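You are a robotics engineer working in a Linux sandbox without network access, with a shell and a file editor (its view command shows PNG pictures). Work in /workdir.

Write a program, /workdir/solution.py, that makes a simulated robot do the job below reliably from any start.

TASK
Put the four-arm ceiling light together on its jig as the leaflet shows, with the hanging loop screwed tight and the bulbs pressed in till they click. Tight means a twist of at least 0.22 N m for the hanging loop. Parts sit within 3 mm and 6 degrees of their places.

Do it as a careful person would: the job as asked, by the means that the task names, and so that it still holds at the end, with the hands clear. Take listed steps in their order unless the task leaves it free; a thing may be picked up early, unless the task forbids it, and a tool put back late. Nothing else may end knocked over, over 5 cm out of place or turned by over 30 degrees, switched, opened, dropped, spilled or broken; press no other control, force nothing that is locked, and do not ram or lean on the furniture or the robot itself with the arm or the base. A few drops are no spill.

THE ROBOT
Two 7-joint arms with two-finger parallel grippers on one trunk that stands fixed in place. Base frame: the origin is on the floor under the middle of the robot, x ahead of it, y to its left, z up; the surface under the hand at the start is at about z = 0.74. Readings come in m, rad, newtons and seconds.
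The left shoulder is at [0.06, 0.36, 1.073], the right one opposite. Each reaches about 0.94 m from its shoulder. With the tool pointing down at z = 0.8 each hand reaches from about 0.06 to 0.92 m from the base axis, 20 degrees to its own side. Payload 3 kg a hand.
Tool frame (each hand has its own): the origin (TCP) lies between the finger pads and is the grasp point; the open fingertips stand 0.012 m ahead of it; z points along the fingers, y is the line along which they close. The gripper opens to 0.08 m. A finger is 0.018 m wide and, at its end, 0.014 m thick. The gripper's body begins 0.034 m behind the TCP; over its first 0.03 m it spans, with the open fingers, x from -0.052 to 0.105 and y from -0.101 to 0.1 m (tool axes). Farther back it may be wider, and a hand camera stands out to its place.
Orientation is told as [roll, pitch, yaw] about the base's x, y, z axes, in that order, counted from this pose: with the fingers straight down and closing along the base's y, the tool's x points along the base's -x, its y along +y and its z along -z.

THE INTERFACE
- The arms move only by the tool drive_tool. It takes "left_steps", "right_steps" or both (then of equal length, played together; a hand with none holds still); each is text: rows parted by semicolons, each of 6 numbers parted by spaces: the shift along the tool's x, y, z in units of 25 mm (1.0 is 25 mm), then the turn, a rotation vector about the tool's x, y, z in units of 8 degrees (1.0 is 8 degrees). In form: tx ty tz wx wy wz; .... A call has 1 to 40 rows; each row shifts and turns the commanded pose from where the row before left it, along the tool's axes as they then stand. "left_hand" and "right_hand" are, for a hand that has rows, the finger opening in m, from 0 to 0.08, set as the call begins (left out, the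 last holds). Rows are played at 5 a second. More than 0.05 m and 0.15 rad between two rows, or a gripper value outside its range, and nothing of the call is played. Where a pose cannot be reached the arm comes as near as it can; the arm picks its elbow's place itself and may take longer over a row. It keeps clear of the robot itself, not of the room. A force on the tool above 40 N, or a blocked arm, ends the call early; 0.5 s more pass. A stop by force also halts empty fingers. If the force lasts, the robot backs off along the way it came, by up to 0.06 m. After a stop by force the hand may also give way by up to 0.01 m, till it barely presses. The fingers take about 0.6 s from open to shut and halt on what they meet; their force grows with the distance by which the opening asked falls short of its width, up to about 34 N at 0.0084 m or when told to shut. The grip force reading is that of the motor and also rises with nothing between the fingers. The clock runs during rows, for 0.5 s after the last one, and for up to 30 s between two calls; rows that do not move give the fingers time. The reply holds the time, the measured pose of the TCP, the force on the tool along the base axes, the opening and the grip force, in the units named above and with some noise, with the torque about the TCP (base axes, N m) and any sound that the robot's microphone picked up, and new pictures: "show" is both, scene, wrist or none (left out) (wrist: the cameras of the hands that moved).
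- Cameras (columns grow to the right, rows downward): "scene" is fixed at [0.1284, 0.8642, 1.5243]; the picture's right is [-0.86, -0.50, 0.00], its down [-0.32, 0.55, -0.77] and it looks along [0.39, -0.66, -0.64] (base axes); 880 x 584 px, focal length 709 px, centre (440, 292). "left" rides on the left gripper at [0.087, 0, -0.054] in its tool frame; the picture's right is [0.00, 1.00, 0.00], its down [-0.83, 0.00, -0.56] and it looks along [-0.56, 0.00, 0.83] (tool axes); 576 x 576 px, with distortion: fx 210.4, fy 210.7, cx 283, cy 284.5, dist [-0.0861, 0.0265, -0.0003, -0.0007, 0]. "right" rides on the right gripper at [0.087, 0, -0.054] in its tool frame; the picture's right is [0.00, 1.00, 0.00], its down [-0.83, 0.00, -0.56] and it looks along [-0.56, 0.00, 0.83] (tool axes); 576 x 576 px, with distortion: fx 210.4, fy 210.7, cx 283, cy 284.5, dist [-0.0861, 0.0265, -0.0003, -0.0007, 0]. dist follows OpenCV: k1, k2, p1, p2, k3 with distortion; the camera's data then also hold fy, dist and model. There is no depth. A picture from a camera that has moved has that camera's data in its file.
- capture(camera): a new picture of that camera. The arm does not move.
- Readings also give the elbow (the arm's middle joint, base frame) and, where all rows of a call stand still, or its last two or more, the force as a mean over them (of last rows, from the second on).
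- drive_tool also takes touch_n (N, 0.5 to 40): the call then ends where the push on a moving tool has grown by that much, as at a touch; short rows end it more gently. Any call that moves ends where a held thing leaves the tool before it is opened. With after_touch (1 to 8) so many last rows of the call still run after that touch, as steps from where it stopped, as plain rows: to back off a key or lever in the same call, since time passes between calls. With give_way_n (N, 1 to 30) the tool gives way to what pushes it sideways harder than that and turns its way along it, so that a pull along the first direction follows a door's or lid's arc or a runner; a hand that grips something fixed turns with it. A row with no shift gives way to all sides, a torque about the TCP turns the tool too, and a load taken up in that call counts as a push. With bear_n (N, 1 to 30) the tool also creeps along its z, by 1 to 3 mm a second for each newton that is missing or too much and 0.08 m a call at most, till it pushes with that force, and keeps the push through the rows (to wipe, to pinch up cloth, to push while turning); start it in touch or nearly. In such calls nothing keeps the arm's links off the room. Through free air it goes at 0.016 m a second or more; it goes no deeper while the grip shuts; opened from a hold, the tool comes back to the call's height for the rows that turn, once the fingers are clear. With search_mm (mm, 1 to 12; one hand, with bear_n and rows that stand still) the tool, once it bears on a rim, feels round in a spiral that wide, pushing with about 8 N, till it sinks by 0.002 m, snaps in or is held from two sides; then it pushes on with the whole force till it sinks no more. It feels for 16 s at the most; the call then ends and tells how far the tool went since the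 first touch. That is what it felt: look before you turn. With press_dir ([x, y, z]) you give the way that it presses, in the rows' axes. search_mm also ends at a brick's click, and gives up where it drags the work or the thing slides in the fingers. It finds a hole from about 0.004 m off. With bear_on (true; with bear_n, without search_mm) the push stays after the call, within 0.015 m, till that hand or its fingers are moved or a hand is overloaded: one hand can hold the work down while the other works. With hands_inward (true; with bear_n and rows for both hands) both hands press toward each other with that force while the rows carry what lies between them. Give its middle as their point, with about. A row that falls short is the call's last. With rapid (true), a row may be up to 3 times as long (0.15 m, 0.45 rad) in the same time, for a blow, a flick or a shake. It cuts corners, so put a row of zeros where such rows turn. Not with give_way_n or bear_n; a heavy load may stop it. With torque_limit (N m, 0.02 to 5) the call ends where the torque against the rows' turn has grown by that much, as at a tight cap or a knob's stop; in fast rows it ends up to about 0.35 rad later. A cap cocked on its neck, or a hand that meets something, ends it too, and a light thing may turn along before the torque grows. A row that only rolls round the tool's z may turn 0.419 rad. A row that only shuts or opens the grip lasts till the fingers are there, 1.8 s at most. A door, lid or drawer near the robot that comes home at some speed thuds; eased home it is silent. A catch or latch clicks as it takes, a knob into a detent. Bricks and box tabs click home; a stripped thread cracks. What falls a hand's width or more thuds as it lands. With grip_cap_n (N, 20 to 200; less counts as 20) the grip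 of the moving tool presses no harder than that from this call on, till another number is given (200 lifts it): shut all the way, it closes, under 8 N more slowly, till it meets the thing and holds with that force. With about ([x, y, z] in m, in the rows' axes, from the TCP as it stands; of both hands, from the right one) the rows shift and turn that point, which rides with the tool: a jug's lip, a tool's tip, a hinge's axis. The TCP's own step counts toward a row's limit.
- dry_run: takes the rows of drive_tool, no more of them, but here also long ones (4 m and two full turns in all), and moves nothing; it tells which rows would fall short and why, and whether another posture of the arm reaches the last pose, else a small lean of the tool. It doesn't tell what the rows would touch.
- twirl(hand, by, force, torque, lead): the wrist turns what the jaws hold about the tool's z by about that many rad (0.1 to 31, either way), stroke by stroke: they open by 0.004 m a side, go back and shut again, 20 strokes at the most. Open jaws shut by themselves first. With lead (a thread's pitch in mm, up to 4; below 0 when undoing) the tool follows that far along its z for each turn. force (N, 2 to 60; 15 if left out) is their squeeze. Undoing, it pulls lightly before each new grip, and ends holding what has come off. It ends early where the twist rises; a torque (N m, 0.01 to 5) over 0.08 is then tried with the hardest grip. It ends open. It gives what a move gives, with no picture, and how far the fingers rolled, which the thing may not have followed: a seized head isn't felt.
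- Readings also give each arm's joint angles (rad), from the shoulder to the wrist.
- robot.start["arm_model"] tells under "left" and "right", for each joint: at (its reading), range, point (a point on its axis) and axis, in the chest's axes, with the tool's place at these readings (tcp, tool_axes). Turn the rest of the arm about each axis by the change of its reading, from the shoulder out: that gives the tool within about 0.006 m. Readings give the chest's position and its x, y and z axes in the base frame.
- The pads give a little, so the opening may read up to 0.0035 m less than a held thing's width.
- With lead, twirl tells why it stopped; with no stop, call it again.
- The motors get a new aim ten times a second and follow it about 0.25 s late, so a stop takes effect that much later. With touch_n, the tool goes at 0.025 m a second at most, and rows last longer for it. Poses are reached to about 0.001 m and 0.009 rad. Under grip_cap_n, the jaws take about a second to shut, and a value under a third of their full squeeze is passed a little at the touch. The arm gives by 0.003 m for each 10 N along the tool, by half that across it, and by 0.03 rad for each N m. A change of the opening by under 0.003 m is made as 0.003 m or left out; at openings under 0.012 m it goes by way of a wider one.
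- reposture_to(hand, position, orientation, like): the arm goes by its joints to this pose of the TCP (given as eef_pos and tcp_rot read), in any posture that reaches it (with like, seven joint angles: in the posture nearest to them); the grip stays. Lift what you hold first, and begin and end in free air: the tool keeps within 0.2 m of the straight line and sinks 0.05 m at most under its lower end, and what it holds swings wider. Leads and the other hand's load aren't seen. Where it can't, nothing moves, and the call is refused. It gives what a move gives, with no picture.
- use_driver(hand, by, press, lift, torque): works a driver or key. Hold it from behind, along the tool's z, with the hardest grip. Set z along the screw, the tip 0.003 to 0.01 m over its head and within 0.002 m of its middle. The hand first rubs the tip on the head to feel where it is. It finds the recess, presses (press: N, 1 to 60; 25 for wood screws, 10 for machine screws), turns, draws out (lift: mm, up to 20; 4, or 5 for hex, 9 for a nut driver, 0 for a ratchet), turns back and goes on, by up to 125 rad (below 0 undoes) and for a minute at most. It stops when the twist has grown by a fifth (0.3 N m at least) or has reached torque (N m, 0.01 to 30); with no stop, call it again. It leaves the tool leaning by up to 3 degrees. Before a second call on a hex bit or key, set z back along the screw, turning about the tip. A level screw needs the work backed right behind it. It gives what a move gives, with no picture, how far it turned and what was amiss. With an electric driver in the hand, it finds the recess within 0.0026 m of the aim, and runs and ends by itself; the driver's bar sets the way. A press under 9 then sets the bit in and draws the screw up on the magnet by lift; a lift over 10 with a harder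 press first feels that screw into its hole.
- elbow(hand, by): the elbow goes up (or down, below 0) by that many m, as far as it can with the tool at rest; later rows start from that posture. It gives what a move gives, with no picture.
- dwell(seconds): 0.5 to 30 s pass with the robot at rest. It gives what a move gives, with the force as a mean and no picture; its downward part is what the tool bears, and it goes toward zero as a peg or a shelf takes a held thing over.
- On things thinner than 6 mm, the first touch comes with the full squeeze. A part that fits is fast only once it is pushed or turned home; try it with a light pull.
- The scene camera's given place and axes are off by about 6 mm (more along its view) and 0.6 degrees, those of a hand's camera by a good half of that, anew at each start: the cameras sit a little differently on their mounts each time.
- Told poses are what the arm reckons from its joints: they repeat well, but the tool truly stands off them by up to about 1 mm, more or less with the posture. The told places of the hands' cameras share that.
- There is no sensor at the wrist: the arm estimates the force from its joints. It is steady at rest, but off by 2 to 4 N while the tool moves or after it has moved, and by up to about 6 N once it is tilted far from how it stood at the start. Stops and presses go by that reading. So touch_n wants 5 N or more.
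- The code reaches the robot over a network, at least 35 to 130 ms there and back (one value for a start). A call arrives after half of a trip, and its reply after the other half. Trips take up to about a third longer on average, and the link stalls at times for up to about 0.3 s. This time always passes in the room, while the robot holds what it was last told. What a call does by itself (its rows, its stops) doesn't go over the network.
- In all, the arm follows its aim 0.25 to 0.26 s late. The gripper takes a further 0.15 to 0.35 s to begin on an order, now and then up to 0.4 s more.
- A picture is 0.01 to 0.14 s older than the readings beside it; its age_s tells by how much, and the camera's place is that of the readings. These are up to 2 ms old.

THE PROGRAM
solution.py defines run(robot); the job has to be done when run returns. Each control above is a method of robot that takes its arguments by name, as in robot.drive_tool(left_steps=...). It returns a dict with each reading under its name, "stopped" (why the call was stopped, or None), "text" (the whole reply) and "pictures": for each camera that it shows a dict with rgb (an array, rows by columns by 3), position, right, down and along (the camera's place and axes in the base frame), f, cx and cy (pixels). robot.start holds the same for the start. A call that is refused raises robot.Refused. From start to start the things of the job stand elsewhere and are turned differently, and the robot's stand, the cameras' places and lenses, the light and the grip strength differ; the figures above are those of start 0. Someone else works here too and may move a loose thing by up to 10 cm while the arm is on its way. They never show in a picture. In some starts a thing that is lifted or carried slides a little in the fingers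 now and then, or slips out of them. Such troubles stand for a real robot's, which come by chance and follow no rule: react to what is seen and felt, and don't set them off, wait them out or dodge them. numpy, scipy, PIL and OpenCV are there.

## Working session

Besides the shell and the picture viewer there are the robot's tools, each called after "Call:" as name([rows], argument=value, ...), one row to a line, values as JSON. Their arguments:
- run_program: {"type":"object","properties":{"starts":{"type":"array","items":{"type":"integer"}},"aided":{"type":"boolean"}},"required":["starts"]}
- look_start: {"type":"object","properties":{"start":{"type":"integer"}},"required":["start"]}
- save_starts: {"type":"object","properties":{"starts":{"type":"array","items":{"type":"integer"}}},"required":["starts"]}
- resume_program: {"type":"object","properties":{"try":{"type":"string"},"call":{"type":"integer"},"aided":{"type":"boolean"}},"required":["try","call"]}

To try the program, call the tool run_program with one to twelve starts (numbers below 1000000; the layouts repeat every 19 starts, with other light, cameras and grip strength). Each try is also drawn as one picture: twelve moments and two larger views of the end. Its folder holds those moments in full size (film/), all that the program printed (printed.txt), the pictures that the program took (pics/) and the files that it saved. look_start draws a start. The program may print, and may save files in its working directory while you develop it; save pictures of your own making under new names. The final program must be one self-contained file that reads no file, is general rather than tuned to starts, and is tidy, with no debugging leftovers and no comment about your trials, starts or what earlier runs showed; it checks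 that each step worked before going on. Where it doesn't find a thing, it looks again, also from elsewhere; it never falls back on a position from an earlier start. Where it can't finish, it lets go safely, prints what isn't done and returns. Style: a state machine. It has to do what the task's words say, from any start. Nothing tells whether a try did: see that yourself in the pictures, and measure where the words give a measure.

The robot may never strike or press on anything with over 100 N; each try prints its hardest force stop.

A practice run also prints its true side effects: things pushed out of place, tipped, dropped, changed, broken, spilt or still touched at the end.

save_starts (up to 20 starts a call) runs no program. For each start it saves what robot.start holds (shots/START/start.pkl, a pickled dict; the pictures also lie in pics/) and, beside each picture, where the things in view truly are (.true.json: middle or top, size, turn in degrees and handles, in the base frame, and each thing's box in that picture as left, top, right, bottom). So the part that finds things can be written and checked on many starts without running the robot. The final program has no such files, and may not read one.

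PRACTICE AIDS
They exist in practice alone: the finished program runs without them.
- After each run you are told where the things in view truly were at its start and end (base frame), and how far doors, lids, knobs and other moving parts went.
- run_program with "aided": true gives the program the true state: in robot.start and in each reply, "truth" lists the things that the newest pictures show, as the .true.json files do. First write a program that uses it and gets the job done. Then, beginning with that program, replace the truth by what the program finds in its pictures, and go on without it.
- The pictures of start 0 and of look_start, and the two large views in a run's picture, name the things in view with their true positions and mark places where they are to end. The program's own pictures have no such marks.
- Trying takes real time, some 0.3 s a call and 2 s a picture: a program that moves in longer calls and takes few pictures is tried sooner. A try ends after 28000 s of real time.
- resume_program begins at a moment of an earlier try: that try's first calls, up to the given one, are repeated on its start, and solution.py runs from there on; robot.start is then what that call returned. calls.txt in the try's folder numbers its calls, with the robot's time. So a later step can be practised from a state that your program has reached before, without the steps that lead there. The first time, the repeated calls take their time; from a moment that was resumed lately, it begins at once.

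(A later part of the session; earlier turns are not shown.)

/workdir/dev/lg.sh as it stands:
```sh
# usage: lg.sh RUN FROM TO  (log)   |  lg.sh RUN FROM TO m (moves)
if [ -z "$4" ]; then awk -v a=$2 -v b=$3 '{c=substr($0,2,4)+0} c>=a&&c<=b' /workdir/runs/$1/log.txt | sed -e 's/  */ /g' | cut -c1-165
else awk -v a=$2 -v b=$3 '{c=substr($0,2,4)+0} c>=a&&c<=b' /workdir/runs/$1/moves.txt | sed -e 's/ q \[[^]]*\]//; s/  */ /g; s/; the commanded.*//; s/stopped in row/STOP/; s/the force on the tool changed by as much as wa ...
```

Call:
run_program(starts=[108,109,110,111,112,113,114,115,116,117,118,119], aided=true)

```text
start 108: the program ran to its end; ended at 1019 s after 294 calls; force stops 0; side effects: none; picture: runs/044_start108/film.png
truly, at the start (base frame, m): light arm middle [0.613, 0.445, 0.777], turned -122.0 degrees; glass dish middle [0.475, -0.264, 0.747], turned 80.0 degrees; candle tube middle [0.528, -0.33, 0.76], turned 6.0 degrees; light arm middle [0.493, 0.126, 0.777], turned 171.0 degrees; glass dish middle [0.51, -0.031, 0.747], turned -16.0 degrees; candle tube middle [0.791, 0.118, 0.76], turned 78.0 degrees; light arm middle [0.734, 0.207, 0.777], turned -71.0 degrees; glass dish middle [0.934, -0.245, 0.747], turned -52.0 degrees; candle tube middle [0.917, -0.351, 0.76], turned -73.0 degrees; light arm middle [0.734, 0.52, 0.777], turned -64.0 degrees; glass dish middle [0.705, -0.203, 0.747], turned -112.0 degrees; candle tube middle [0.574, -0.141, 0.76], turned 127.0 degrees; brass column middle [0.918, 0.379, 0.783], turned -41.0 degrees; candle bulb middle [0.693, -0.055, 0.752], turned 11.0 degrees; candle bulb middle [0.789, -0.075, 0.752], turned 59.0 degrees; candle bulb middle [0.654, -0.127, 0.752], turned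 64.0 degrees
truly, at the end (base frame, m): light arm middle [0.65, 0.13, 0.812], turned 135.0 degrees; glass dish middle [0.475, -0.264, 0.747], turned 80.0 degrees; candle tube middle [0.528, -0.33, 0.76], turned 6.0 degrees; light arm middle [0.46, 0.101, 0.75], turned -30.0 degrees; glass dish middle [0.5, -0.08, 0.747], turned 14.0 degrees; candle tube middle [0.791, 0.118, 0.76], turned 78.0 degrees; light arm middle [0.751, 0.131, 0.812], turned 45.0 degrees; glass dish middle [0.934, -0.245, 0.747], turned -52.0 degrees; candle tube middle [0.917, -0.351, 0.76], turned -73.0 degrees; light arm middle [0.65, 0.03, 0.812], turned -135.0 degrees; glass dish middle [0.705, -0.203, 0.747], turned -112.0 degrees; candle tube middle [0.574, -0.141, 0.76], turned 127.0 degrees; brass column middle [0.918, 0.379, 0.783], turned -41.0 degrees; candle bulb middle [0.44, -0.14, 0.752], turned -136.0 degrees; candle bulb middle [0.564, 0.379, 0.752], turned 1.0 degrees; candle bulb middle [0.654, -0.127, 0.752], turned 64.0 degrees
The bulb slipped out of the fingers.
The arm slipped out of the fingers.
Not done: 1 x arm not fitted; 1 x column not fitted; 1 x hanging loop not fitted; 4 x dish not fitted; 4 x candle tube not fitted; 4 x bulb not fitted; the hanging loop is not tight.

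start 109: the program ran to its end; ended at 2744 s after 866 calls; force stops 0; side effects: none; picture: runs/044_start109/film.png
truly, at the start (base frame, m): light arm middle [0.713, 0.201, 0.777], turned -160.0 degrees; glass dish middle [0.518, -0.173, 0.747], turned -158.0 degrees; candle tube middle [0.525, -0.044, 0.76], turned 58.0 degrees; light arm middle [0.492, 0.097, 0.777], turned 31.0 degrees; glass dish middle [0.358, -0.226, 0.747], turned -93.0 degrees; candle tube middle [0.765, -0.016, 0.76], turned 176.0 degrees; light arm middle [0.669, 0.279, 0.777], turned 165.0 degrees; glass dish middle [0.856, -0.29, 0.747], turned -179.0 degrees; candle tube middle [0.734, -0.498, 0.76], turned 77.0 degrees; light arm middle [0.461, 0.319, 0.777], turned -120.0 degrees; glass dish middle [0.707, -0.212, 0.747], turned -73.0 degrees; candle tube middle [0.593, 0.042, 0.76], turned 74.0 degrees; brass column middle [0.609, 0.366, 0.783], turned -86.0 degrees; candle bulb middle [0.736, -0.134, 0.752], turned 49.0 degrees; candle bulb middle [0.723, -0.418, 0.752], turned -113.0 degrees; candle bulb middle [0.521, -0.317, 0.752], turned -167.0 degrees
truly, at the end (base frame, m): light arm middle [0.701, 0.079, 0.812], turned 44.0 degrees; glass dish middle [0.568, -0.051, 0.811], turned -128.0 degrees; candle tube middle [0.569, 0.112, 0.829], turned 68.0 degrees; light arm middle [0.7, -0.02, 0.812], turned -45.0 degrees; glass dish middle [0.733, 0.109, 0.811], turned 128.0 degrees; candle tube middle [0.732, -0.051, 0.829], turned 135.0 degrees; light arm middle [0.6, -0.019, 0.812], turned -136.0 degrees; glass dish middle [0.57, 0.112, 0.811], turned 91.0 degrees; candle tube middle [0.568, -0.049, 0.829], turned -105.0 degrees; light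 arm middle [0.6, 0.08, 0.812], turned 135.0 degrees; glass dish middle [0.732, -0.051, 0.811], turned -124.0 degrees; candle tube middle [0.733, 0.109, 0.829], turned 8.0 degrees; brass column middle [0.65, 0.029, 0.841], turned -179.0 degrees; candle bulb middle [0.731, -0.051, 0.868], turned -4.0 degrees; candle bulb middle [0.732, 0.11, 0.868], turned 105.0 degrees; candle bulb middle [0.568, -0.05, 0.868], turned -75.0 degrees
The hanging loop slipped out of the fingers.
The bulb slipped out of the fingers.
The candle tube slipped out of the fingers.
The bulb slipped out of the fingers.
The hanging loop slipped out of the fingers.
The hanging loop slipped out of the fingers.
The dish slipped out of the fingers.
The candle tube slipped out of the fingers.
The light is put together.

start 110: the program ran to its end; ended at 2664 s after 858 calls; force stops 0; side effects: none; picture: runs/044_start110/film.png
truly, at the start (base frame, m): light arm middle [0.663, 0.366, 0.777], turned -23.0 degrees; glass dish middle [0.598, 0.115, 0.747], turned -149.0 degrees; candle tube middle [0.644, -0.003, 0.76], turned -65.0 degrees; light arm middle [0.492, 0.397, 0.777], turned 58.0 degrees; glass dish middle [0.736, -0.143, 0.747], turned -79.0 degrees; candle tube middle [0.49, 0.058, 0.76], turned 32.0 degrees; light arm middle [0.525, 0.574, 0.777], turned -3.0 degrees; glass dish middle [0.798, 0.099, 0.747], turned -176.0 degrees; candle tube middle [0.852, -0.177, 0.76], turned 108.0 degrees; light arm middle [0.79, 0.339, 0.777], turned -61.0 degrees; glass dish middle [0.542, -0.067, 0.747], turned -177.0 degrees; candle tube middle [0.566, -0.242, 0.76], turned -178.0 degrees; brass column middle [0.767, 0.545, 0.783], turned 89.0 degrees; candle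 bulb middle [0.772, 0.007, 0.752], turned -163.0 degrees; candle bulb middle [0.874, -0.361, 0.752], turned 113.0 degrees; candle bulb middle [0.496, -0.163, 0.752], turned -135.0 degrees
truly, at the end (base frame, m): light arm middle [0.65, 0.181, 0.812], turned 134.0 degrees; glass dish middle [0.618, 0.05, 0.811], turned -164.0 degrees; candle tube middle [0.62, 0.213, 0.829], turned 175.0 degrees; light arm middle [0.75, 0.08, 0.812], turned -45.0 degrees; glass dish middle [0.781, 0.049, 0.811], turned 171.0 degrees; candle tube middle [0.781, 0.048, 0.829], turned 168.0 degrees; light arm middle [0.75, 0.181, 0.812], turned 45.0 degrees; glass dish middle [0.781, 0.212, 0.811], turned -13.0 degrees; candle tube middle [0.781, 0.211, 0.829], turned -73.0 degrees; light arm middle [0.65, 0.081, 0.812], turned -135.0 degrees; glass dish middle [0.62, 0.213, 0.811], turned 98.0 degrees; candle tube middle [0.619, 0.05, 0.829], turned 122.0 degrees; brass column middle [0.7, 0.13, 0.841], turned 5.0 degrees; candle bulb middle [0.618, 0.05, 0.868], turned -76.0 degrees; candle bulb middle [0.62, 0.213, 0.868], turned 44.0 degrees; candle bulb middle [0.78, 0.048, 0.868], turned 180.0 degrees
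The arm slipped out of the fingers.
The arm slipped out of the fingers.
The hanging loop slipped out of the fingers.
The hanging loop slipped out of the fingers.
The dish slipped out of the fingers.
The dish slipped out of the fingers.
The bulb slipped out of the fingers.
The bulb slipped out of the fingers.
The light is put together.

start 111: the program ran to its end; ended at 1333 s after 390 calls; force stops 0; side effects: none; picture: runs/044_start111/film.png
truly, at the start (base frame, m): light arm middle [0.63, 0.423, 0.777], turned -11.0 degrees; glass dish middle [0.595, -0.261, 0.747], turned -116.0 degrees; candle tube middle [0.558, -0.118, 0.76], turned -156.0 degrees; light arm middle [0.526, 0.346, 0.777], turned -7.0 degrees; glass dish middle [0.589, -0.369, 0.747], turned -58.0 degrees; candle tube middle [0.577, 0.048, 0.76], turned -82.0 degrees; light arm middle [0.805, 0.332, 0.777], turned -175.0 degrees; glass dish middle [0.74, -0.082, 0.747], turned -53.0 degrees; candle tube middle [0.933, -0.314, 0.76], turned -167.0 degrees; light arm middle [0.756, 0.195, 0.777], turned 107.0 degrees; glass dish middle [0.802, -0.2, 0.747], turned -85.0 degrees; candle tube middle [0.481, -0.334, 0.76], turned -144.0 degrees; brass column middle [0.352, 0.186, 0.783], turned -82.0 degrees; candle bulb middle [0.695, -0.393, 0.752], turned -99.0 degrees; candle bulb middle [0.638, -0.146, 0.752], turned -69.0 degrees; candle bulb middle [0.548, -0.059, 0.752], turned -101.0 degrees
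truly, at the end (base frame, m): light arm middle [0.7, 0.03, 0.812], turned -45.0 degrees; glass dish middle [0.595, -0.261, 0.747], turned -116.0 degrees; candle tube middle [0.478, -0.18, 0.76], turned 83.0 degrees; light arm middle [0.6, 0.03, 0.812], turned -135.0 degrees; glass dish middle [0.589, -0.369, 0.747], turned -58.0 degrees; candle tube middle [0.38, 0.161, 0.76], turned -116.0 degrees; light arm middle [0.699, 0.131, 0.812], turned 47.0 degrees; glass dish middle [0.48, 0.24, 0.747], turned 97.0 degrees; candle tube middle [0.933, -0.314, 0.76], turned -167.0 degrees; light arm middle [0.6, 0.13, 0.812], turned 135.0 degrees; glass dish middle [0.802, -0.2, 0.747], turned -85.0 degrees; candle tube middle [0.481, -0.334, 0.76], turned -144.0 degrees; brass column middle [0.746, 0.085, 0.764], turned -103.0 degrees; candle bulb middle [0.695, -0.393, 0.752], turned -99.0 degrees; candle bulb middle [0.638, -0.146, 0.752], turned -69.0 degrees; candle bulb middle [0.44, -0.06, 0.752], turned -135.0 degrees
The candle tube slipped out of the fingers.
The arm slipped out of the fingers.
The column slipped out of the fingers.
The column slipped out of the fingers.
The column is not seen on its seat.
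The arm slipped out of the fingers.
Not done: 1 x column not fitted; 1 x hanging loop not fitted; 4 x dish not fitted; 4 x candle tube not fitted; 4 x bulb not fitted; the hanging loop is not tight.

start 112: the program ran to its end; ended at 1980 s after 652 calls; force stops 0; side effects: none; picture: runs/044_start112/film.png
truly, at the start (base frame, m): light arm middle [0.877, 0.443, 0.777], turned 174.0 degrees; glass dish middle [0.552, 0.037, 0.747], turned 57.0 degrees; candle tube middle [0.498, 0.306, 0.76], turned -173.0 degrees; light arm middle [0.636, 0.266, 0.777], turned -68.0 degrees; glass dish middle [0.938, -0.278, 0.747], turned -35.0 degrees; candle tube middle [0.474, -0.001, 0.76], turned 121.0 degrees; light arm middle [0.75, 0.408, 0.777], turned 121.0 degrees; glass dish middle [0.663, -0.122, 0.747], turned 109.0 degrees; candle tube middle [0.69, 0.023, 0.76], turned -106.0 degrees; light arm middle [0.574, 0.501, 0.777], turned -169.0 degrees; glass dish middle [0.569, -0.355, 0.747], turned -170.0 degrees; candle tube middle [0.671, -0.044, 0.76], turned 66.0 degrees; brass column middle [0.861, 0.539, 0.783], turned -142.0 degrees; candle bulb middle [0.468, -0.161, 0.752], turned -9.0 degrees; candle bulb middle [0.666, -0.316, 0.752], turned 8.0 degrees; candle bulb middle [0.858, -0.194, 0.752], turned -55.0 degrees
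truly, at the end (base frame, m): light arm middle [0.649, 0.081, 0.812], turned -136.0 degrees; glass dish middle [0.78, 0.048, 0.811], turned -2.0 degrees; candle tube middle [0.78, 0.048, 0.829], turned -7.0 degrees; light arm middle [0.75, 0.079, 0.812], turned -46.0 degrees; glass dish middle [0.783, 0.211, 0.811], turned -125.0 degrees; candle tube middle [0.619, 0.05, 0.829], turned 150.0 degrees; light arm middle [0.751, 0.18, 0.812], turned 45.0 degrees; glass dish middle [0.618, 0.05, 0.811], turned -131.0 degrees; candle tube middle [0.62, 0.213, 0.829], turned 60.0 degrees; light arm middle [0.65, 0.181, 0.812], turned 134.0 degrees; glass dish middle [0.62, 0.214, 0.811], turned 16.0 degrees; candle tube middle [0.783, 0.211, 0.829], turned -100.0 degrees; brass column middle [0.7, 0.13, 0.841], turned 37.0 degrees; candle bulb middle [0.62, 0.213, 0.868], turned 57.0 degrees; candle bulb middle [0.78, 0.048, 0.868], turned -119.0 degrees; candle bulb middle [0.782, 0.211, 0.868], turned 106.0 degrees
The column slipped out of the fingers.
The hanging loop slipped out of the fingers.
The dish slipped out of the fingers.
The dish slipped out of the fingers.
The candle tube is not seen on its seat.
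The light is put together.

start 113: the program ran to its end; ended at 2215 s after 730 calls; force stops 0; side effects: none; picture: runs/044_start113/film.png
truly, at the start (base frame, m): light arm middle [0.452, 0.146, 0.777], turned 102.0 degrees; glass dish middle [0.706, -0.122, 0.747], turned -158.0 degrees; candle tube middle [0.649, -0.353, 0.76], turned -115.0 degrees; light arm middle [0.578, 0.076, 0.777], turned -82.0 degrees; glass dish middle [0.935, -0.25, 0.747], turned -120.0 degrees; candle tube middle [0.489, 0.016, 0.76], turned 23.0 degrees; light arm middle [0.734, 0.168, 0.777], turned 4.0 degrees; glass dish middle [0.516, -0.062, 0.747], turned -137.0 degrees; candle tube middle [0.626, -0.119, 0.76], turned 101.0 degrees; light arm middle [0.584, 0.239, 0.777], turned 51.0 degrees; glass dish middle [0.44, -0.23, 0.747], turned -134.0 degrees; candle tube middle [0.622, -0.285, 0.76], turned -45.0 degrees; brass column middle [0.853, 0.402, 0.783], turned -48.0 degrees; candle bulb middle [0.726, -0.415, 0.752], turned 99.0 degrees; candle bulb middle [0.803, -0.18, 0.752], turned 35.0 degrees; candle bulb middle [0.754, -0.278, 0.752], turned 1.0 degrees
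truly, at the end (base frame, m): light arm middle [0.651, 0.081, 0.812], turned 134.0 degrees; glass dish middle [0.619, -0.05, 0.811], turned -68.0 degrees; candle tube middle [0.621, 0.113, 0.829], turned -70.0 degrees; light arm middle [0.75, -0.02, 0.812], turned -46.0 degrees; glass dish middle [0.782, 0.111, 0.811], turned -83.0 degrees; candle tube middle [0.781, -0.051, 0.829], turned -65.0 degrees; light arm middle [0.65, -0.019, 0.812], turned -136.0 degrees; glass dish middle [0.621, 0.114, 0.811], turned -167.0 degrees; candle tube middle [0.618, -0.05, 0.829], turned 116.0 degrees; light arm middle [0.751, 0.08, 0.812], turned 45.0 degrees; glass dish middle [0.781, -0.052, 0.811], turned -32.0 degrees; candle tube middle [0.782, 0.112, 0.829], turned 133.0 degrees; brass column middle [0.7, 0.03, 0.841], turned -126.0 degrees; candle bulb middle [0.782, 0.111, 0.868], turned 57.0 degrees; candle bulb middle [0.78, -0.051, 0.868], turned -135.0 degrees; candle bulb middle [0.618, -0.05, 0.868], turned -91.0 degrees
The hanging loop slipped out of the fingers.
The hanging loop slipped out of the fingers.
The dish slipped out of the fingers.
The dish slipped out of the fingers.
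The candle tube slipped out of the fingers.
The candle tube slipped out of the fingers.
The bulb slipped out of the fingers.
The bulb slipped out of the fingers.
The light is put together.

start 114: the program ran to its end; ended at 2038 s after 659 calls; force stops 0; side effects: none; picture: runs/044_start114/film.png
truly, at the start (base frame, m): light arm middle [0.47, 0.332, 0.777], turned -15.0 degrees; glass dish middle [0.458, -0.032, 0.747], turned 61.0 degrees; candle tube middle [0.472, 0.18, 0.76], turned -149.0 degrees; light arm middle [0.613, 0.561, 0.777], turned -141.0 degrees; glass dish middle [0.56, -0.206, 0.747], turned -89.0 degrees; candle tube middle [0.575, -0.275, 0.76], turned -53.0 degrees; light arm middle [0.789, 0.341, 0.777], turned -109.0 degrees; glass dish middle [0.615, -0.04, 0.747], turned 99.0 degrees; candle tube middle [0.565, 0.112, 0.76], turned 23.0 degrees; light arm middle [0.586, 0.22, 0.777], turned 39.0 degrees; glass dish middle [0.773, -0.092, 0.747], turned -81.0 degrees; candle tube middle [0.553, -0.374, 0.76], turned 140.0 degrees; brass column middle [0.695, 0.382, 0.783], turned 11.0 degrees; candle bulb middle [0.731, -0.009, 0.752], turned 118.0 degrees; candle bulb middle [0.718, -0.186, 0.752], turned 100.0 degrees; candle bulb middle [0.883, -0.138, 0.752], turned -10.0 degrees
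truly, at the end (base frame, m): light arm middle [0.749, 0.08, 0.812], turned -46.0 degrees; glass dish middle [0.62, 0.213, 0.811], turned -170.0 degrees; candle tube middle [0.78, 0.049, 0.829], turned 46.0 degrees; light arm middle [0.65, 0.181, 0.812], turned 135.0 degrees; glass dish middle [0.78, 0.049, 0.811], turned 1.0 degrees; candle tube middle [0.783, 0.21, 0.829], turned -65.0 degrees; light arm middle [0.649, 0.081, 0.812], turned -136.0 degrees; glass dish middle [0.783, 0.21, 0.811], turned -126.0 degrees; candle tube middle [0.619, 0.05, 0.829], turned 128.0 degrees; light arm middle [0.751, 0.18, 0.812], turned 44.0 degrees; glass dish middle [0.618, 0.05, 0.811], turned 160.0 degrees; candle tube middle [0.62, 0.212, 0.829], turned -55.0 degrees; brass column middle [0.7, 0.13, 0.841], turned -24.0 degrees; candle bulb middle [0.62, 0.212, 0.868], turned -136.0 degrees; candle bulb middle [0.78, 0.048, 0.868], turned -56.0 degrees; candle bulb middle [0.782, 0.21, 0.868], turned 90.0 degrees
The bulb slipped out of the fingers.
The dish slipped out of the fingers.
The dish slipped out of the fingers.
The candle tube slipped out of the fingers.
The candle tube slipped out of the fingers.
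The bulb slipped out of the fingers.
The light is put together.

start 115: the program ran to its end; ended at 2569 s after 823 calls; force stops 0; side effects: none; picture: runs/044_start115/film.png
truly, at the start (base frame, m): light arm middle [0.659, 0.405, 0.777], turned -71.0 degrees; glass dish middle [0.874, -0.301, 0.747], turned 152.0 degrees; candle tube middle [0.525, -0.041, 0.76], turned -148.0 degrees; light arm middle [0.493, 0.126, 0.777], turned 60.0 degrees; glass dish middle [0.61, 0.012, 0.747], turned -150.0 degrees; candle tube middle [0.634, -0.076, 0.76], turned 45.0 degrees; light arm middle [0.808, 0.076, 0.777], turned 87.0 degrees; glass dish middle [0.694, -0.075, 0.747], turned -88.0 degrees; candle tube middle [0.821, -0.461, 0.76], turned 125.0 degrees; light arm middle [0.63, 0.134, 0.777], turned 137.0 degrees; glass dish middle [0.48, -0.314, 0.747], turned -100.0 degrees; candle tube middle [0.525, -0.158, 0.76], turned -66.0 degrees; brass column middle [0.892, 0.287, 0.783], turned 174.0 degrees; candle bulb middle [0.567, -0.421, 0.752], turned -166.0 degrees; candle bulb middle [0.664, -0.179, 0.752], turned 72.0 degrees; candle bulb middle [0.569, -0.233, 0.752], turned -58.0 degrees
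truly, at the end (base frame, m): light arm middle [0.65, -0.02, 0.812], turned -135.0 degrees; glass dish middle [0.62, 0.113, 0.811], turned 62.0 degrees; candle tube middle [0.619, -0.051, 0.829], turned 28.0 degrees; light arm middle [0.65, 0.081, 0.812], turned 134.0 degrees; glass dish middle [0.782, -0.05, 0.811], turned -46.0 degrees; candle tube middle [0.783, 0.11, 0.829], turned 80.0 degrees; light arm middle [0.751, 0.079, 0.812], turned 44.0 degrees; glass dish middle [0.782, 0.109, 0.811], turned 22.0 degrees; candle tube middle [0.62, 0.112, 0.829], turned -131.0 degrees; light arm middle [0.75, -0.02, 0.812], turned -44.0 degrees; glass dish middle [0.618, -0.051, 0.811], turned -94.0 degrees; candle tube middle [0.782, -0.05, 0.829], turned -135.0 degrees; brass column middle [0.699, 0.03, 0.841], turned 110.0 degrees; candle bulb middle [0.619, -0.051, 0.868], turned -78.0 degrees; candle bulb middle [0.619, 0.112, 0.868], turned 44.0 degrees; candle bulb middle [0.782, -0.051, 0.868], turned -119.0 degrees
The dish slipped out of the fingers.
The arm slipped out of the fingers.
The arm slipped out of the fingers.
The column slipped out of the fingers.
The hanging loop slipped out of the fingers.
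The dish slipped out of the fingers.
The candle tube slipped out of the fingers.
The candle tube slipped out of the fingers.
The bulb slipped out of the fingers.
The bulb slipped out of the fingers.
The light is put together.

start 116: the program ran to its end; ended at 2191 s after 732 calls; force stops 0; side effects: none; picture: runs/044_start116/film.png
truly, at the start (base frame, m): light arm middle [0.647, 0.257, 0.777], turned -155.0 degrees; glass dish middle [0.797, 0.106, 0.747], turned 92.0 degrees; candle tube middle [0.671, -0.303, 0.76], turned 104.0 degrees; light arm middle [0.452, 0.267, 0.777], turned 32.0 degrees; glass dish middle [0.482, -0.11, 0.747], turned -171.0 degrees; candle tube middle [0.687, 0.024, 0.76], turned -44.0 degrees; light arm middle [0.542, 0.585, 0.777], turned -24.0 degrees; glass dish middle [0.604, -0.316, 0.747], turned 80.0 degrees; candle tube middle [0.755, -0.339, 0.76], turned -112.0 degrees; light arm middle [0.588, 0.348, 0.777], turned 0.0 degrees; glass dish middle [0.848, -0.395, 0.747], turned 48.0 degrees; candle tube middle [0.65, -0.246, 0.76], turned -179.0 degrees; brass column middle [0.747, 0.559, 0.783], turned -154.0 degrees; candle bulb middle [0.563, 0.117, 0.752], turned -134.0 degrees; candle bulb middle [0.913, -0.165, 0.752], turned 177.0 degrees; candle bulb middle [0.762, -0.187, 0.753], turned 60.0 degrees
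truly, at the end (base frame, m): light arm middle [0.75, 0.08, 0.812], turned -46.0 degrees; glass dish middle [0.782, 0.21, 0.811], turned -149.0 degrees; candle tube middle [0.78, 0.049, 0.829], turned 46.0 degrees; light arm middle [0.65, 0.18, 0.813], turned 135.0 degrees; glass dish middle [0.619, 0.05, 0.811], turned -156.0 degrees; candle tube middle [0.619, 0.211, 0.829], turned -165.0 degrees; light arm middle [0.65, 0.08, 0.812], turned -136.0 degrees; glass dish middle [0.781, 0.049, 0.811], turned 4.0 degrees; candle tube middle [0.619, 0.05, 0.829], turned -6.0 degrees; light arm middle [0.75, 0.18, 0.812], turned 45.0 degrees; glass dish middle [0.619, 0.212, 0.811], turned -143.0 degrees; candle tube middle [0.781, 0.21, 0.829], turned -135.0 degrees; brass column middle [0.7, 0.13, 0.841], turned 174.0 degrees; candle bulb middle [0.78, 0.048, 0.868], turned -139.0 degrees; candle bulb middle [0.782, 0.21, 0.868], turned 89.0 degrees; candle bulb middle [0.619, 0.211, 0.868], turned -47.0 degrees
The arm slipped out of the fingers.
The arm slipped out of the fingers.
The hanging loop slipped out of the fingers.
The candle tube slipped out of the fingers.
The candle tube slipped out of the fingers.
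The bulb slipped out of the fingers.
The bulb slipped out of the fingers.
The light is put together.

start 117: the program ran to its end; ended at 2280 s after 768 calls; force stops 0; side effects: none; picture: runs/044_start117/film.png
truly, at the start (base frame, m): light arm middle [0.499, -0.058, 0.777], turned 139.0 degrees; glass dish middle [0.562, -0.365, 0.747], turned -36.0 degrees; candle tube middle [0.715, -0.133, 0.76], turned -35.0 degrees; light arm middle [0.555, 0.067, 0.777], turned -141.0 degrees; glass dish middle [0.524, -0.477, 0.747], turned 60.0 degrees; candle tube middle [0.693, -0.211, 0.76], turned 98.0 degrees; light arm middle [0.69, 0.037, 0.777], turned 177.0 degrees; glass dish middle [0.895, -0.506, 0.747], turned -167.0 degrees; candle tube middle [0.579, -0.152, 0.76], turned 140.0 degrees; light arm middle [0.589, 0.252, 0.777], turned -56.0 degrees; glass dish middle [0.622, -0.239, 0.747], turned -93.0 degrees; candle tube middle [0.652, -0.594, 0.76], turned 167.0 degrees; brass column middle [0.874, 0.329, 0.783], turned 153.0 degrees; candle bulb middle [0.603, -0.479, 0.752], turned -33.0 degrees; candle bulb middle [0.806, -0.434, 0.752], turned -78.0 degrees; candle bulb middle [0.663, -0.344, 0.752], turned 51.0 degrees
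truly, at the end (base frame, m): light arm middle [0.7, -0.07, 0.812], turned 45.0 degrees; glass dish middle [0.732, -0.04, 0.811], turned 26.0 degrees; candle tube middle [0.731, -0.039, 0.829], turned 100.0 degrees; light arm middle [0.6, -0.169, 0.812], turned -135.0 degrees; glass dish middle [0.57, -0.036, 0.811], turned 165.0 degrees; candle tube middle [0.568, -0.2, 0.829], turned -69.0 degrees; light arm middle [0.7, -0.17, 0.812], turned -46.0 degrees; glass dish middle [0.73, -0.201, 0.811], turned 29.0 degrees; candle tube middle [0.73, -0.202, 0.829], turned 82.0 degrees; light arm middle [0.601, -0.069, 0.812], turned 134.0 degrees; glass dish middle [0.568, -0.2, 0.811], turned -113.0 degrees; candle tube middle [0.571, -0.037, 0.829], turned 167.0 degrees; brass column middle [0.65, -0.12, 0.841], turned 93.0 degrees; candle bulb middle [0.568, -0.2, 0.868], turned -75.0 degrees; candle bulb middle [0.73, -0.202, 0.868], turned 83.0 degrees; candle bulb middle [0.57, -0.037, 0.868], turned -143.0 degrees
The candle tube slipped out of the fingers.
The candle tube slipped out of the fingers.
The arm slipped out of the fingers.
The hanging loop slipped out of the fingers.
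The hanging loop slipped out of the fingers.
The dish slipped out of the fingers.
The bulb slipped out of the fingers.
The bulb slipped out of the fingers.
The light is put together.

start 118: the program ran to its end; ended at 2255 s after 743 calls; force stops 0; side effects: none; picture: runs/044_start118/film.png
truly, at the start (base frame, m): light arm middle [0.45, 0.268, 0.777], turned 76.0 degrees; glass dish middle [0.65, 0.012, 0.747], turned 80.0 degrees; candle tube middle [0.548, -0.079, 0.76], turned 21.0 degrees; light arm middle [0.828, 0.451, 0.777], turned -157.0 degrees; glass dish middle [0.571, -0.189, 0.747], turned -97.0 degrees; candle tube middle [0.867, -0.207, 0.76], turned -95.0 degrees; light arm middle [0.597, 0.395, 0.777], turned -172.0 degrees; glass dish middle [0.482, 0.086, 0.747], turned 58.0 degrees; candle tube middle [0.718, -0.024, 0.76], turned 168.0 degrees; light arm middle [0.589, 0.514, 0.777], turned 105.0 degrees; glass dish middle [0.675, -0.092, 0.747], turned 74.0 degrees; candle tube middle [0.817, -0.378, 0.76], turned 77.0 degrees; brass column middle [0.402, 0.486, 0.783], turned 96.0 degrees; candle bulb middle [0.485, -0.08, 0.752], turned 158.0 degrees; candle bulb middle [0.478, -0.213, 0.752], turned -81.0 degrees; candle bulb middle [0.427, -0.138, 0.752], turned 67.0 degrees
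truly, at the end (base frame, m): light arm middle [0.6, 0.18, 0.812], turned 135.0 degrees; glass dish middle [0.731, 0.048, 0.811], turned 96.0 degrees; candle tube middle [0.731, 0.048, 0.829], turned 156.0 degrees; light arm middle [0.599, 0.081, 0.812], turned -136.0 degrees; glass dish middle [0.732, 0.21, 0.811], turned -67.0 degrees; candle tube middle [0.569, 0.211, 0.829], turned 105.0 degrees; light arm middle [0.7, 0.079, 0.812], turned -46.0 degrees; glass dish middle [0.568, 0.051, 0.811], turned 169.0 degrees; candle tube middle [0.568, 0.05, 0.829], turned -131.0 degrees; light arm middle [0.7, 0.18, 0.812], turned 44.0 degrees; glass dish middle [0.569, 0.213, 0.811], turned -121.0 degrees; candle tube middle [0.732, 0.21, 0.829], turned 74.0 degrees; brass column middle [0.65, 0.13, 0.841], turned 18.0 degrees; candle bulb middle [0.568, 0.05, 0.868], turned 62.0 degrees; candle bulb middle [0.732, 0.211, 0.868], turned 104.0 degrees; candle bulb middle [0.569, 0.212, 0.868], turned 44.0 degrees
The dish slipped out of the fingers.
The candle tube slipped out of the fingers.
The candle tube slipped out of the fingers.
The bulb slipped out of the fingers.
The bulb slipped out of the fingers.
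The light is put together.

start 119: the program ran to its end; ended at 2675 s after 835 calls; force stops 0; side effects: none; picture: runs/044_start119/film.png
truly, at the start (base frame, m): light arm middle [0.428, 0.058, 0.777], turned 73.0 degrees; glass dish middle [0.536, -0.15, 0.747], turned -113.0 degrees; candle tube middle [0.474, -0.237, 0.76], turned -47.0 degrees; light arm middle [0.642, 0.022, 0.777], turned -113.0 degrees; glass dish middle [0.591, -0.461, 0.747], turned -49.0 degrees; candle tube middle [0.528, 0.059, 0.76], turned 52.0 degrees; light arm middle [0.693, 0.336, 0.777], turned -95.0 degrees; glass dish middle [0.86, -0.437, 0.747], turned 14.0 degrees; candle tube middle [0.681, -0.24, 0.76], turned -46.0 degrees; light arm middle [0.686, 0.15, 0.777], turned -60.0 degrees; glass dish middle [0.456, -0.432, 0.747], turned -39.0 degrees; candle tube middle [0.585, -0.258, 0.76], turned -116.0 degrees; brass column middle [0.874, 0.252, 0.783], turned 38.0 degrees; candle bulb middle [0.829, -0.526, 0.752], turned -109.0 degrees; candle bulb middle [0.787, -0.426, 0.752], turned 170.0 degrees; candle bulb middle [0.69, -0.35, 0.752], turned -78.0 degrees
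truly, at the end (base frame, m): light arm middle [0.601, -0.069, 0.812], turned 134.0 degrees; glass dish middle [0.733, -0.039, 0.811], turned 45.0 degrees; candle tube middle [0.567, -0.199, 0.829], turned -15.0 degrees; light arm middle [0.7, -0.07, 0.812], turned 45.0 degrees; glass dish middle [0.571, -0.038, 0.811], turned 56.0 degrees; candle tube middle [0.732, -0.04, 0.829], turned 96.0 degrees; light arm middle [0.599, -0.169, 0.812], turned -136.0 degrees; glass dish middle [0.731, -0.202, 0.811], turned 120.0 degrees; candle tube middle [0.73, -0.202, 0.829], turned 30.0 degrees; light arm middle [0.699, -0.171, 0.812], turned -46.0 degrees; glass dish middle [0.568, -0.2, 0.811], turned -21.0 degrees; candle tube middle [0.571, -0.038, 0.829], turned 19.0 degrees; brass column middle [0.651, -0.12, 0.841], turned 36.0 degrees; candle bulb middle [0.57, -0.038, 0.868], turned 42.0 degrees; candle bulb middle [0.73, -0.202, 0.868], turned -134.0 degrees; candle bulb middle [0.567, -0.199, 0.868], turned -179.0 degrees
The dish slipped out of the fingers.
The candle tube slipped out of the fingers.
The candle tube slipped out of the fingers.
The arm slipped out of the fingers.
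The arm slipped out of the fingers.
The hanging loop slipped out of the fingers.
The dish slipped out of the fingers.
The bulb slipped out of the fingers.
The bulb slipped out of the fingers.
The light is put together.
```

```bash
cd /workdir; sh dev/lg.sh 044_start108 150 300 | grep -vE "settle|^.{12} +(JIG|RACK|SLEEVE|DISH|TUBE|BULB|COLUMN|LOOP)|support (DISH|TUBE|BULB|RACK|SLEEVE)" | tail -48; echo; sh dev/lg.sh 044_start111 215 400 | grep -E "PRINT|MOVE|NOTE|lower|hold|FAILED|grip" | cut -c1-150| tail -60
```

```text
[ 230 790] SET_DOWN
[ 233 795] lower gap 3.8 xy [ 0.7 -0.2] F [-0.1 0.2 -1.4] stop
[ 236 799] support ARM [460.5 100.5 749.8] 0.69 ERR [ 0.6 0.5 -0.2] tilt 89.8/90 dyaw 0.2
[ 236 799] CHOOSE
[ 236 799] MOVE right ARM [460.5 100.5 749.8] cost 4.8 along 62 aside 0 skew 0 pitch 20 open 31 yaw 60 -> ASIDE [516.5 110.7 752.9] cpu 1.1
[ 236 799] APPROACH
[ 238 803] support ARM [460.5 100.4 750.1] 0.73 ERR [0.5 0.4 0.1] tilt 89.8/90 dyaw 0.2
[ 238 803] GRASP
[ 240 809] lower gap -0.7 xy [-0.6 -0.1] F [-0.7 -0.1 -2.4] 
[ 241 810] grip w 16.4
[ 242 812] CARRY
[ 243 814] SET_DOWN
[ 246 818] lower gap 4.0 xy [0.6 0.3] F [1. 0.2 1.2] stop
[ 249 822] support ARM [460.2 100.7 749.7] 0.72 ERR [ 0.2 -0.3 -0.3] tilt 89.9/90 dyaw 0.3
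[ 249 822] CHOOSE
[ 249 822] SURVEY
[ 288 980] support ARM [650. 30.7 811.5] 0.63 ERR [-0.1 0.6 -0.5] tilt 0.7/0 dyaw 0.5
[ 288 980] support ARM [750.8 129.5 812.2] 0.54 ERR [-0.2 -1.4 0.2] tilt 0.7/0 dyaw 0.2
[ 288 980] support ARM [649.7 129.8 812.9] 0.54 ERR [-0.3 -0.1 0.9] tilt 0.3/0 dyaw -0.4
[ 288 980] support COLUMN [916.7 378.7 782.5] 0.6 ERR [-1.3 -0.3 -0.5] tilt 0.0/0
[ 288 980] support LOOP [814.1 371.3 748.4] 0.52 
[ 288 980] support ARM [460.3 100.1 749.7] 0.5 ERR [ 0.3 -0.9 -0.3] tilt 89.1/90 dyaw 0.0
[ 288 980] missing {} cal 2 cpu 9.2
[ 288 980] JIG [700. 80.4 817.1] 0.55 tilt 0
[ 288 980] RACK [ 770.8 -304.1 747. ] 0.71 tilt 0
[ 288 980] SLEEVE [ 801.7 -538.9 815. ] 0.65 tilt 0
[ 288 980] ARM [650. 30.7 811.5] 0.59 tilt 1
[ 288 980] ARM [750.8 129.5 812.2] 0.57 tilt 1
[ 288 980] ARM [649.7 129.8 812.9] 0.61 tilt 0
[ 288 980] COLUMN [916.7 378.7 782.5] 0.62 tilt 0
[ 288 980] LOOP [814.1 371.3 748.4] 0.49 tilt 98
[ 288 980] DISH [500.8 -78.9 747.1] 0.64 tilt 0
[ 288 980] DISH [ 476.1 -263.6 747.1] 0.63 tilt 0
[ 288 980] DISH [ 705.7 -202.3 747.1] 0.75 tilt 0
[ 288 980] DISH [ 934.8 -244.6 747.1] 0.76 tilt 0
[ 288 980] BULB [ 695.8 -366. 752.1] 0.68 tilt 93
[ 288 980] BULB [ 655.4 -126.8 752.1] 0.73 tilt 93
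[ 288 980] BULB [ 440.4 -139.2 752.2] 0.66 tilt 96
[ 288 980] TUBE [ 574.7 -140.3 760.6] 0.73 tilt 0
[ 288 980] TUBE [ 917.2 -350.7 760.6] 0.67 tilt 0
[ 288 980] TUBE [ 528.6 -328.8 760.6] 0.72 tilt 0
[ 288 980] TUBE [791.5 118.2 760.6] 0.58 tilt 0
[ 288 980] BULB [564.2 378.8 752.1] 0.63 tilt 91
[ 288 980] ARM [460.3 100.1 749.7] 0.67 tilt 89
[ 288 980] CHOOSE
[ 288 980] FINISH
[ 294 1019] PRINT Not done: 1 x arm not fitted; 1 x column not fitted; 1 x hanging loop not fitted; 4 x dish not fitted; 4 x candle tube not fitted; 4 x bulb not fit
[ 294 1019] END real 859 cpu 112 mem 297

[ 217 715] PRINT injected drop COLUMN [427.3 126.6 860.4]
[ 217 715] ROUTE FAILED left [650.8 79.2 991.7] the held thing left the tool
[ 218 717] PRINT The column slipped out of the fingers.
[ 228 764] NOTE found COLUMN [318.6 109.7 782.5] 0.75 ERR [ 0.6 -0.3 -0.5] tilt 0.0/0
[ 228 764] MOVE left COLUMN [318.6 109.7 782.5] cost 0.5 along 79 aside 0 skew 0 pitch 20 open 38 yaw -45 -> SEAT [650.8 79.1 799. ] cpu 0.5
[ 232 777] lower gap 0.5 xy [-0.2 0.2] F [ 2.6 -1.9 0.3] 
[ 233 778] grip w 23.7
[ 237 794] hold True sup 0.74 moved [0.2 0.2 0.6] [-0. 0.3 0. ] ERR [-0.7 -0.5 -0.5] tilt 0.3/0
[ 238 796] lower gap -0.3 xy [0.6 0.2] F [ 1.4 -0.4 0.4] 
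[ 239 798] hold True sup 0.75 moved [-0.3 -0.5 -0.3] [ 0.1 -0. 0. ] ERR [-0.1 -0.9 -0.6] tilt 0.2/0
[ 240 800] lower gap 0.5 xy [-0.2 -0.4] F [ 1.9 -0.4 -0.7] 
[ 241 804] lower gap 30.2 xy [-0.4 -0.3] F [ 1.9 -0.5 0.9] stop
[ 242 806] lower gap 30.1 xy [-0.2 -0.3] F [ 2.4 -1.1 1.4] stop
[ 245 810] PRINT The column is not seen on its seat.
[ 251 831] NOTE tumbled ARM 3 (array([598.5, 36. , 824.2]), np.float64(0.47), 'ERR [ 0.4 -0. 0.2] tilt 12.6/13 dyaw -0.3') cpu 14
[ 251 831] NOTE tumbled COLUMN 3 (array([649.9, 80.3, 866.6]), np.float64(0.61), 'ERR [-0.1 -0.7 -0.4] tilt 1.1/1') cpu 9
[ 251 831] MOVE left TUBE [ 558.9 -117.8 760.6] cost 0.9 along 34 aside 0 skew 0 pitch 0 open 38 yaw -210 -> ASIDE [ 480. -180. 740.] cpu 6.2
[ 256 878] lower gap 0.6 xy [ 0.3 -0.3] F [0.8 0.1 0.9] 
[ 257 880] grip w 23.0
[ 261 893] hold True sup 0.79 moved [-0.8 -0.4 -0. ] [-0.1 -0.7 0. ] ERR [ 0.4 -0.3 0.4] tilt 0.7/0
[ 263 897] lower gap 4.5 xy [-1.2 -0.4] F [ 0.6 -2.3 1.6] stop
[ 266 901] MOVE left TUBE [461.5 59.5 760.6] cost 1.3 along 34 aside 0 skew 0 pitch 20 open 38 yaw -30 -> ASIDE [380. 160. 740.] cpu 6.0
[ 270 922] lower gap 0.5 xy [-0.3 0.7] F [ 1.9 -1.7 0.4] 
[ 271 923] grip w 23.0
[ 274 930] hold True sup 0.69 moved [-0.5 -0.1 -0.1] [ 0.2 -0.6 0. ] ERR [-0.2 0.2 -0.3] tilt 0.6/0
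[ 276 934] lower gap 4.0 xy [0.6 0. ] F [ 1.5 -1.2 1.2] stop
[ 279 939] MOVE left ARM [598.5 36. 824.2] cost 15.4 along 66 aside 0 skew 0 pitch 0 open 31 yaw -194 -> SEAT [569.4 -2.2 775. ] cpu 2.7
[ 284 958] lower gap 0.7 xy [0.6 0.2] F [ 1.5 0.5 -0.4] 
[ 285 959] grip w 16.6
[ 290 968] PRINT injected drop ARM [565.7 4.5 989.4]
[ 290 968] ROUTE FAILED left [569.8 -2.2 883.6] the held thing left the tool
[ 291 970] PRINT The arm slipped out of the fingers.
[ 298 992] NOTE found ARM [659.5 -41.1 751.5] 0.59 ERR [ 0.5 -0.1 0.5] tilt 96.6/96 dyaw 0.1
[ 298 992] NOTE found COLUMN [745.3 84.1 763.2] 0.53 ERR [-0.7 -0.9 -0.8] tilt 107.4/107
[ 298 992] MOVE left ARM [659.5 -41.1 751.5] cost 5.4 along 62 aside 0 skew 0 pitch 0 open 31 yaw -67 -> ASIDE [ 434.3 -221. 752.9] cpu 1.2
[ 302 1013] lower gap -0.2 xy [-0.2 0.3] F [ 0.3 -0.3 0.6] 
[ 303 1014] grip w 16.3
[ 309 1031] lower gap 1.7 xy [-0. -1.4] F [ 1.3 -1.2 3.6] 
[ 312 1036] MOVE left ARM [ 380.7 -241.3 749.3] cost 1.0 along 62 aside 0 skew 0 pitch 45 open 31 yaw -210 -> ASIDE [ 342.1 -218.1 740. ] cpu 1.1
[ 317 1054] lower gap 0.2 xy [-0.2 -0.1] F [ 1.6 0.7 -0.4] 
[ 318 1055] grip w 16.6
[ 322 1069] hold True sup 0.66 moved [-1.6 0.6 0.9] [-0.8 -1.9 0.1] ERR [-0.9 -0.7 -0.4] tilt 1.8/2 dyaw 0.4
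[ 324 1073] lower gap 4.1 xy [-0.1 -0.6] F [ 1.1 -1.2 0.5] stop
[ 327 1077] MOVE left ARM [ 380. -240. 777.5] cost 0.4 along 66 aside 0 skew 0 pitch 0 open 31 yaw -240 -> SEAT [569.4 -2.2 775. ] cpu 0.5
[ 331 1091] lower gap 0.0 xy [ 0.1 -0.3] F [ 0.9 -0.3 0.3] 
[ 332 1092] grip w 16.6
[ 335 1103] hold True sup 0.63 moved [ 0.6 -0.4 0.3] [-0. 0.9 -0.1] ERR [-1. -0.2 0. ] tilt 0.9/0 dyaw -0.1
[ 336 1106] lower gap -0.3 xy [-0.2 -0.9] F [ 1.6 -1.4 -1.4] 
[ 337 1107] hold True sup 0.62 moved [0.2 0. 0. ] [-0.1 0.4 0.2] ERR [-1.1 -0.1 0.7] tilt 0.6/1 dyaw -0.3
[ 338 1110] lower gap 0.0 xy [0.1 0.5] F [ 1.6 0.2 -0.4] 
[ 339 1113] lower gap 4.7 xy [-0.4 0.2] F [-0.4 -0.6 1.2] stop
[ 390 1333] PRINT Not done: 1 x column not fitted; 1 x hanging loop not fitted; 4 x dish not fitted; 4 x candle tube not fitted; 4 x bulb not fitted; 
```

```bash
cd /workdir && sh dev/lg.sh 044_start108 40 240 | grep -E "PRINT|MOVE|NOTE" | cut -c1-150; echo;  sh dev/lg.sh 044_start111 190 230 | grep -E "PRINT|MOVE|NOTE|support ARM" | cut -c1-150; sh dev/lg.sh 044_start111 338 400 | grep -E "PRINT|MOVE|NOTE|CHOOSE|SURVEY|COLUMN"; echo; sh dev/lg.sh 044_start112 0 700 | grep -B14 -A22 "not seen on" | grep -v settle | cut -c1-140
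```

```text
[ 41 167] MOVE left ARM [733.9 205.9 777.5] cost 0.7 along 66 aside 0 skew 0 pitch 0 open 31 yaw -120 -> SEAT [781.2 161.8 775. ] cpu 0.9
[ 60 260] MOVE left BULB [693.4 -55.5 752.7] cost 1.7 along 29 aside 0 skew 0 pitch 0 open 39 yaw -62 -> ASIDE [ 465.2 -154.5 753.7] cpu 1.4
[ 74 296] MOVE right BULB [789.6 -74.4 752.2] cost 2.3 along 29 aside 0 skew 0 pitch 0 open 39 yaw -16 -> ASIDE [494.5 214.8 753.7] cpu 0.9
[ 89 362] PRINT injected drop BULB [487.9 202.4 807.7]
[ 90 363] PRINT The bulb slipped out of the fingers.
[ 97 383] NOTE found BULB [500.4 170.6 751.3] 0.65 ERR [ 0.6 0.5 -0.6] tilt 94.4/94
[ 97 383] MOVE left ARM [733.1 518.9 777.5] cost 0.6 along 66 aside 0 skew 0 pitch 0 open 31 yaw -30 -> SEAT [618.9 -1.1 775. ] cpu 1.9
[ 117 454] MOVE left ARM [613.1 444.2 777.5] cost 0.5 along 66 aside 0 skew 0 pitch -20 open 31 yaw -90 -> SEAT [618.6 161.6 775. ] cpu 0.8
[ 134 502] MOVE left ARM [493.5 126. 777.5] cost 0.6 along 66 aside 0 skew 0 pitch -20 open 31 yaw -165 -> SEAT [781.5 -0.8 775. ] cpu 0.6
[ 144 528] PRINT injected drop ARM [516. 40.7 854.8]
[ 145 529] PRINT The arm slipped out of the fingers.
[ 152 549] NOTE found BULB [482.6 208.5 752.6] 0.63 ERR [-0.5 -0.7 0.6] tilt 90.1/90
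[ 152 549] NOTE found ARM [573.1 132.4 750. ] 0.57 ERR [ 0.1 -0.6 -0. ] tilt 89.8/90 dyaw -0.3
[ 152 549] MOVE left BULB [482.6 208.5 752.6] cost 1.1 along 29 aside 0 skew 0 pitch 45 open 39 yaw -171 -> ASIDE [560. 350.9 753.7] cpu 6.0
[ 165 594] MOVE left DISH [509.3 -31.3 747.1] cost 1.1 along 17 aside 0 skew 0 pitch 0 open 71 yaw -120 -> ASIDE [500. -80. 740.] cpu 6.6
[ 178 631] MOVE right ARM [573.1 132.4 750. ] cost 6.2 DRAG z [0.0, 0.0, -1.0] by [ 0. -60.] cpu 5.5
[ 196 712] NOTE found ARM [565. 88.7 749.3] 0.67 ERR [-0. 0.7 -0.6] tilt 89.7/90 dyaw 0.3
[ 196 712] MOVE right ARM [565. 88.7 749.3] cost 5.2 along 62 aside 0 skew 0 pitch 35 open 31 yaw -66 -> ASIDE [516.5 110.7 752.9] cpu 1.2
[ 210 750] MOVE right ARM [461.2 101.5 750. ] cost 4.8 along 62 aside 0 skew 0 pitch 20 open 31 yaw 59 -> ASIDE [516.5 110.7 752.9] cpu 1.0
[ 223 776] MOVE right ARM [460.5 100.5 749.8] cost 4.8 along 62 aside 0 skew 0 pitch 20 open 31 yaw 61 -> ASIDE [516.5 110.7 752.9] cpu 0.9
[ 236 799] MOVE right ARM [460.5 100.5 749.8] cost 4.8 along 62 aside 0 skew 0 pitch 20 open 31 yaw 60 -> ASIDE [516.5 110.7 752.9] cpu 1.1

[ 199 669] PRINT injected drop COLUMN [420.9 152.5 849.6]
[ 200 670] PRINT The column slipped out of the fingers.
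[ 207 692] NOTE found COLUMN [400. 137.1 782.5] 0.67 ERR [ 1. 0.1 -0.5] tilt 0.0/0
[ 207 692] MOVE left COLUMN [400. 137.1 782.5] cost 0.5 along 79 aside 0 skew 0 pitch 20 open 38 yaw -30 -> SEAT [650.8 79.1 799. ] cpu 0.9
[ 217 715] PRINT injected drop COLUMN [427.3 126.6 860.4]
[ 218 717] PRINT The column slipped out of the fingers.
[ 228 764] NOTE found COLUMN [318.6 109.7 782.5] 0.75 ERR [ 0.6 -0.3 -0.5] tilt 0.0/0
[ 228 764] MOVE left COLUMN [318.6 109.7 782.5] cost 0.5 along 79 aside 0 skew 0 pitch 20 open 38 yaw -45 -> SEAT [650.8 79.1 799. ] cpu 0.5
[ 342 1116] CHOOSE
[ 342 1116] SURVEY
[ 383 1292] support COLUMN [747. 82.8 762.8] 0.47 ERR [ 1. -2.2 -1.2] tilt 107.3/107
[ 383 1292] COLUMN [747. 82.8 762.8] 0.53 tilt 107
[ 383 1292] CHOOSE
[ 390 1333] PRINT Not done: 1 x column not fitted; 1 x hanging loop not fitted; 4 x dish not fitted; 4 x candle tube not fitted; 4 x bulb not fitted; the hanging loo

[ 481 1465] INSERT
[ 482 1466] hold True sup 0.63 moved [ 0.6 0.1 -0.9] [ 0.2 -0.3 0. ] ERR [ 1. -0. 1.] tilt 0.6/1
[ 482 1466] seat sup 0.69 moved [-0.8 -1.9 -0. ] [ 0. 0. -0.4] [780.1 47.8 808. ]
[ 484 1469] lower gap 0.5 xy [-0.2 0.2] F [-1.9 -1.1 2.5] 
[ 485 1470] hold True sup 0.66 moved [0.4 0.2 0.3] [ 0.1 -0.3 0. ] ERR [ 0.3 -0.3 1. ] tilt 0.4/0
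[ 485 1470] seat sup 0.67 moved [-1.1 -2.1 -0. ] [ 0. 0. -0.4] [779.8 47.6 808. ]
[ 486 1472] lower gap -0.2 xy [-0. -0.6] F [-2.2 -1.7 1.3] 
[ 487 1476] lower gap 5.1 xy [ 0.7 -1. ] F [-1.8 -2.4 1.3] stop
[ 487 1476] RELEASE
[ 490 1480] seat sup 0.38 moved [-1. 0.4 0.1] [0. 0. 0.1] [779.9 50.1 808.1]
[ 490 1480] support TUBE [779.8 50.1 828.7] 0.27 ERR [-0.1 3.1 -0.4] tilt 0.0/0
[ 490 1480] PRINT The candle tube is not seen on its seat.
[ 490 1480] SEARCH
[ 496 1507] support ARM [650.1 182.7 813.3] 0.57 ERR [0. 1.7 1.3] tilt 0.1/0 dyaw 0.2
[ 496 1507] support ARM [750.8 181.4 812.6] 0.74 ERR [-0.1 1.4 0.6] tilt 0.6/0 dyaw -1.1
[ 496 1507] support ARM [649.2 81.5 811.6] 0.51 ERR [ 0.2 0.5 -0.4] tilt 1.0/0 dyaw 0.3
[ 496 1507] support ARM [748.8 80.7 812.4] 0.6 ERR [-0.2 1.7 0.4] tilt 0.4/0 dyaw 0.2
[ 496 1507] support DISH [617.6 50.9 811.2] 0.47 ERR [-0.4 0.9 0. ] tilt 0.1/0
[ 496 1507] support DISH [782.6 211.9 811.1] 0.63 ERR [ 0.6 0.9 -0. ] tilt 0.1/0
[ 496 1507] support BULB [750.3 -76. 752.7] 0.56 ERR [-108.7 117.4 0.8] tilt 94.7/94
[ 496 1507] support TUBE [618.1 50.7 829.2] 0.61 ERR [-0.9 0.7 0.1] tilt 0.2/0
[ 496 1507] support TUBE [782.7 211.4 829.5] 0.66 ERR [-0.3 0.4 0.4] tilt 0.4/0
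[ 496 1507] support TUBE [618.9 212.9 829.5] 0.66 ERR [-1. -0.1 0.4] tilt 0.4/0
[ 496 1507] support TUBE [779.6 48.4 828.7] 0.64 ERR [-0.4 1.4 -0.4] tilt 0.0/0
[ 496 1507] support COLUMN [700.7 131.1 842.1] 0.47 ERR [0.7 1.1 1.1] tilt 0.2/0
[ 496 1507] support LOOP [700.4 130.9 907.6] 0.56 
[ 496 1507] support DISH [779.6 48.9 811.7] 0.51 ERR [-0.4 0.9 0.5] tilt 0.8/0
[ 496 1507] support DISH [619.3 214.3 811.4] 0.52 ERR [-0.7 0.3 0.2] tilt 0.7/0
[ 496 1507] support TUBE [779.8 48.9 828.3] 0.66 ERR [-0.2 1.9 -0.8] tilt 1.4/0
[ 496 1507] missing {} cal 2 cpu 4.0
[ 496 1507] CHOOSE
```

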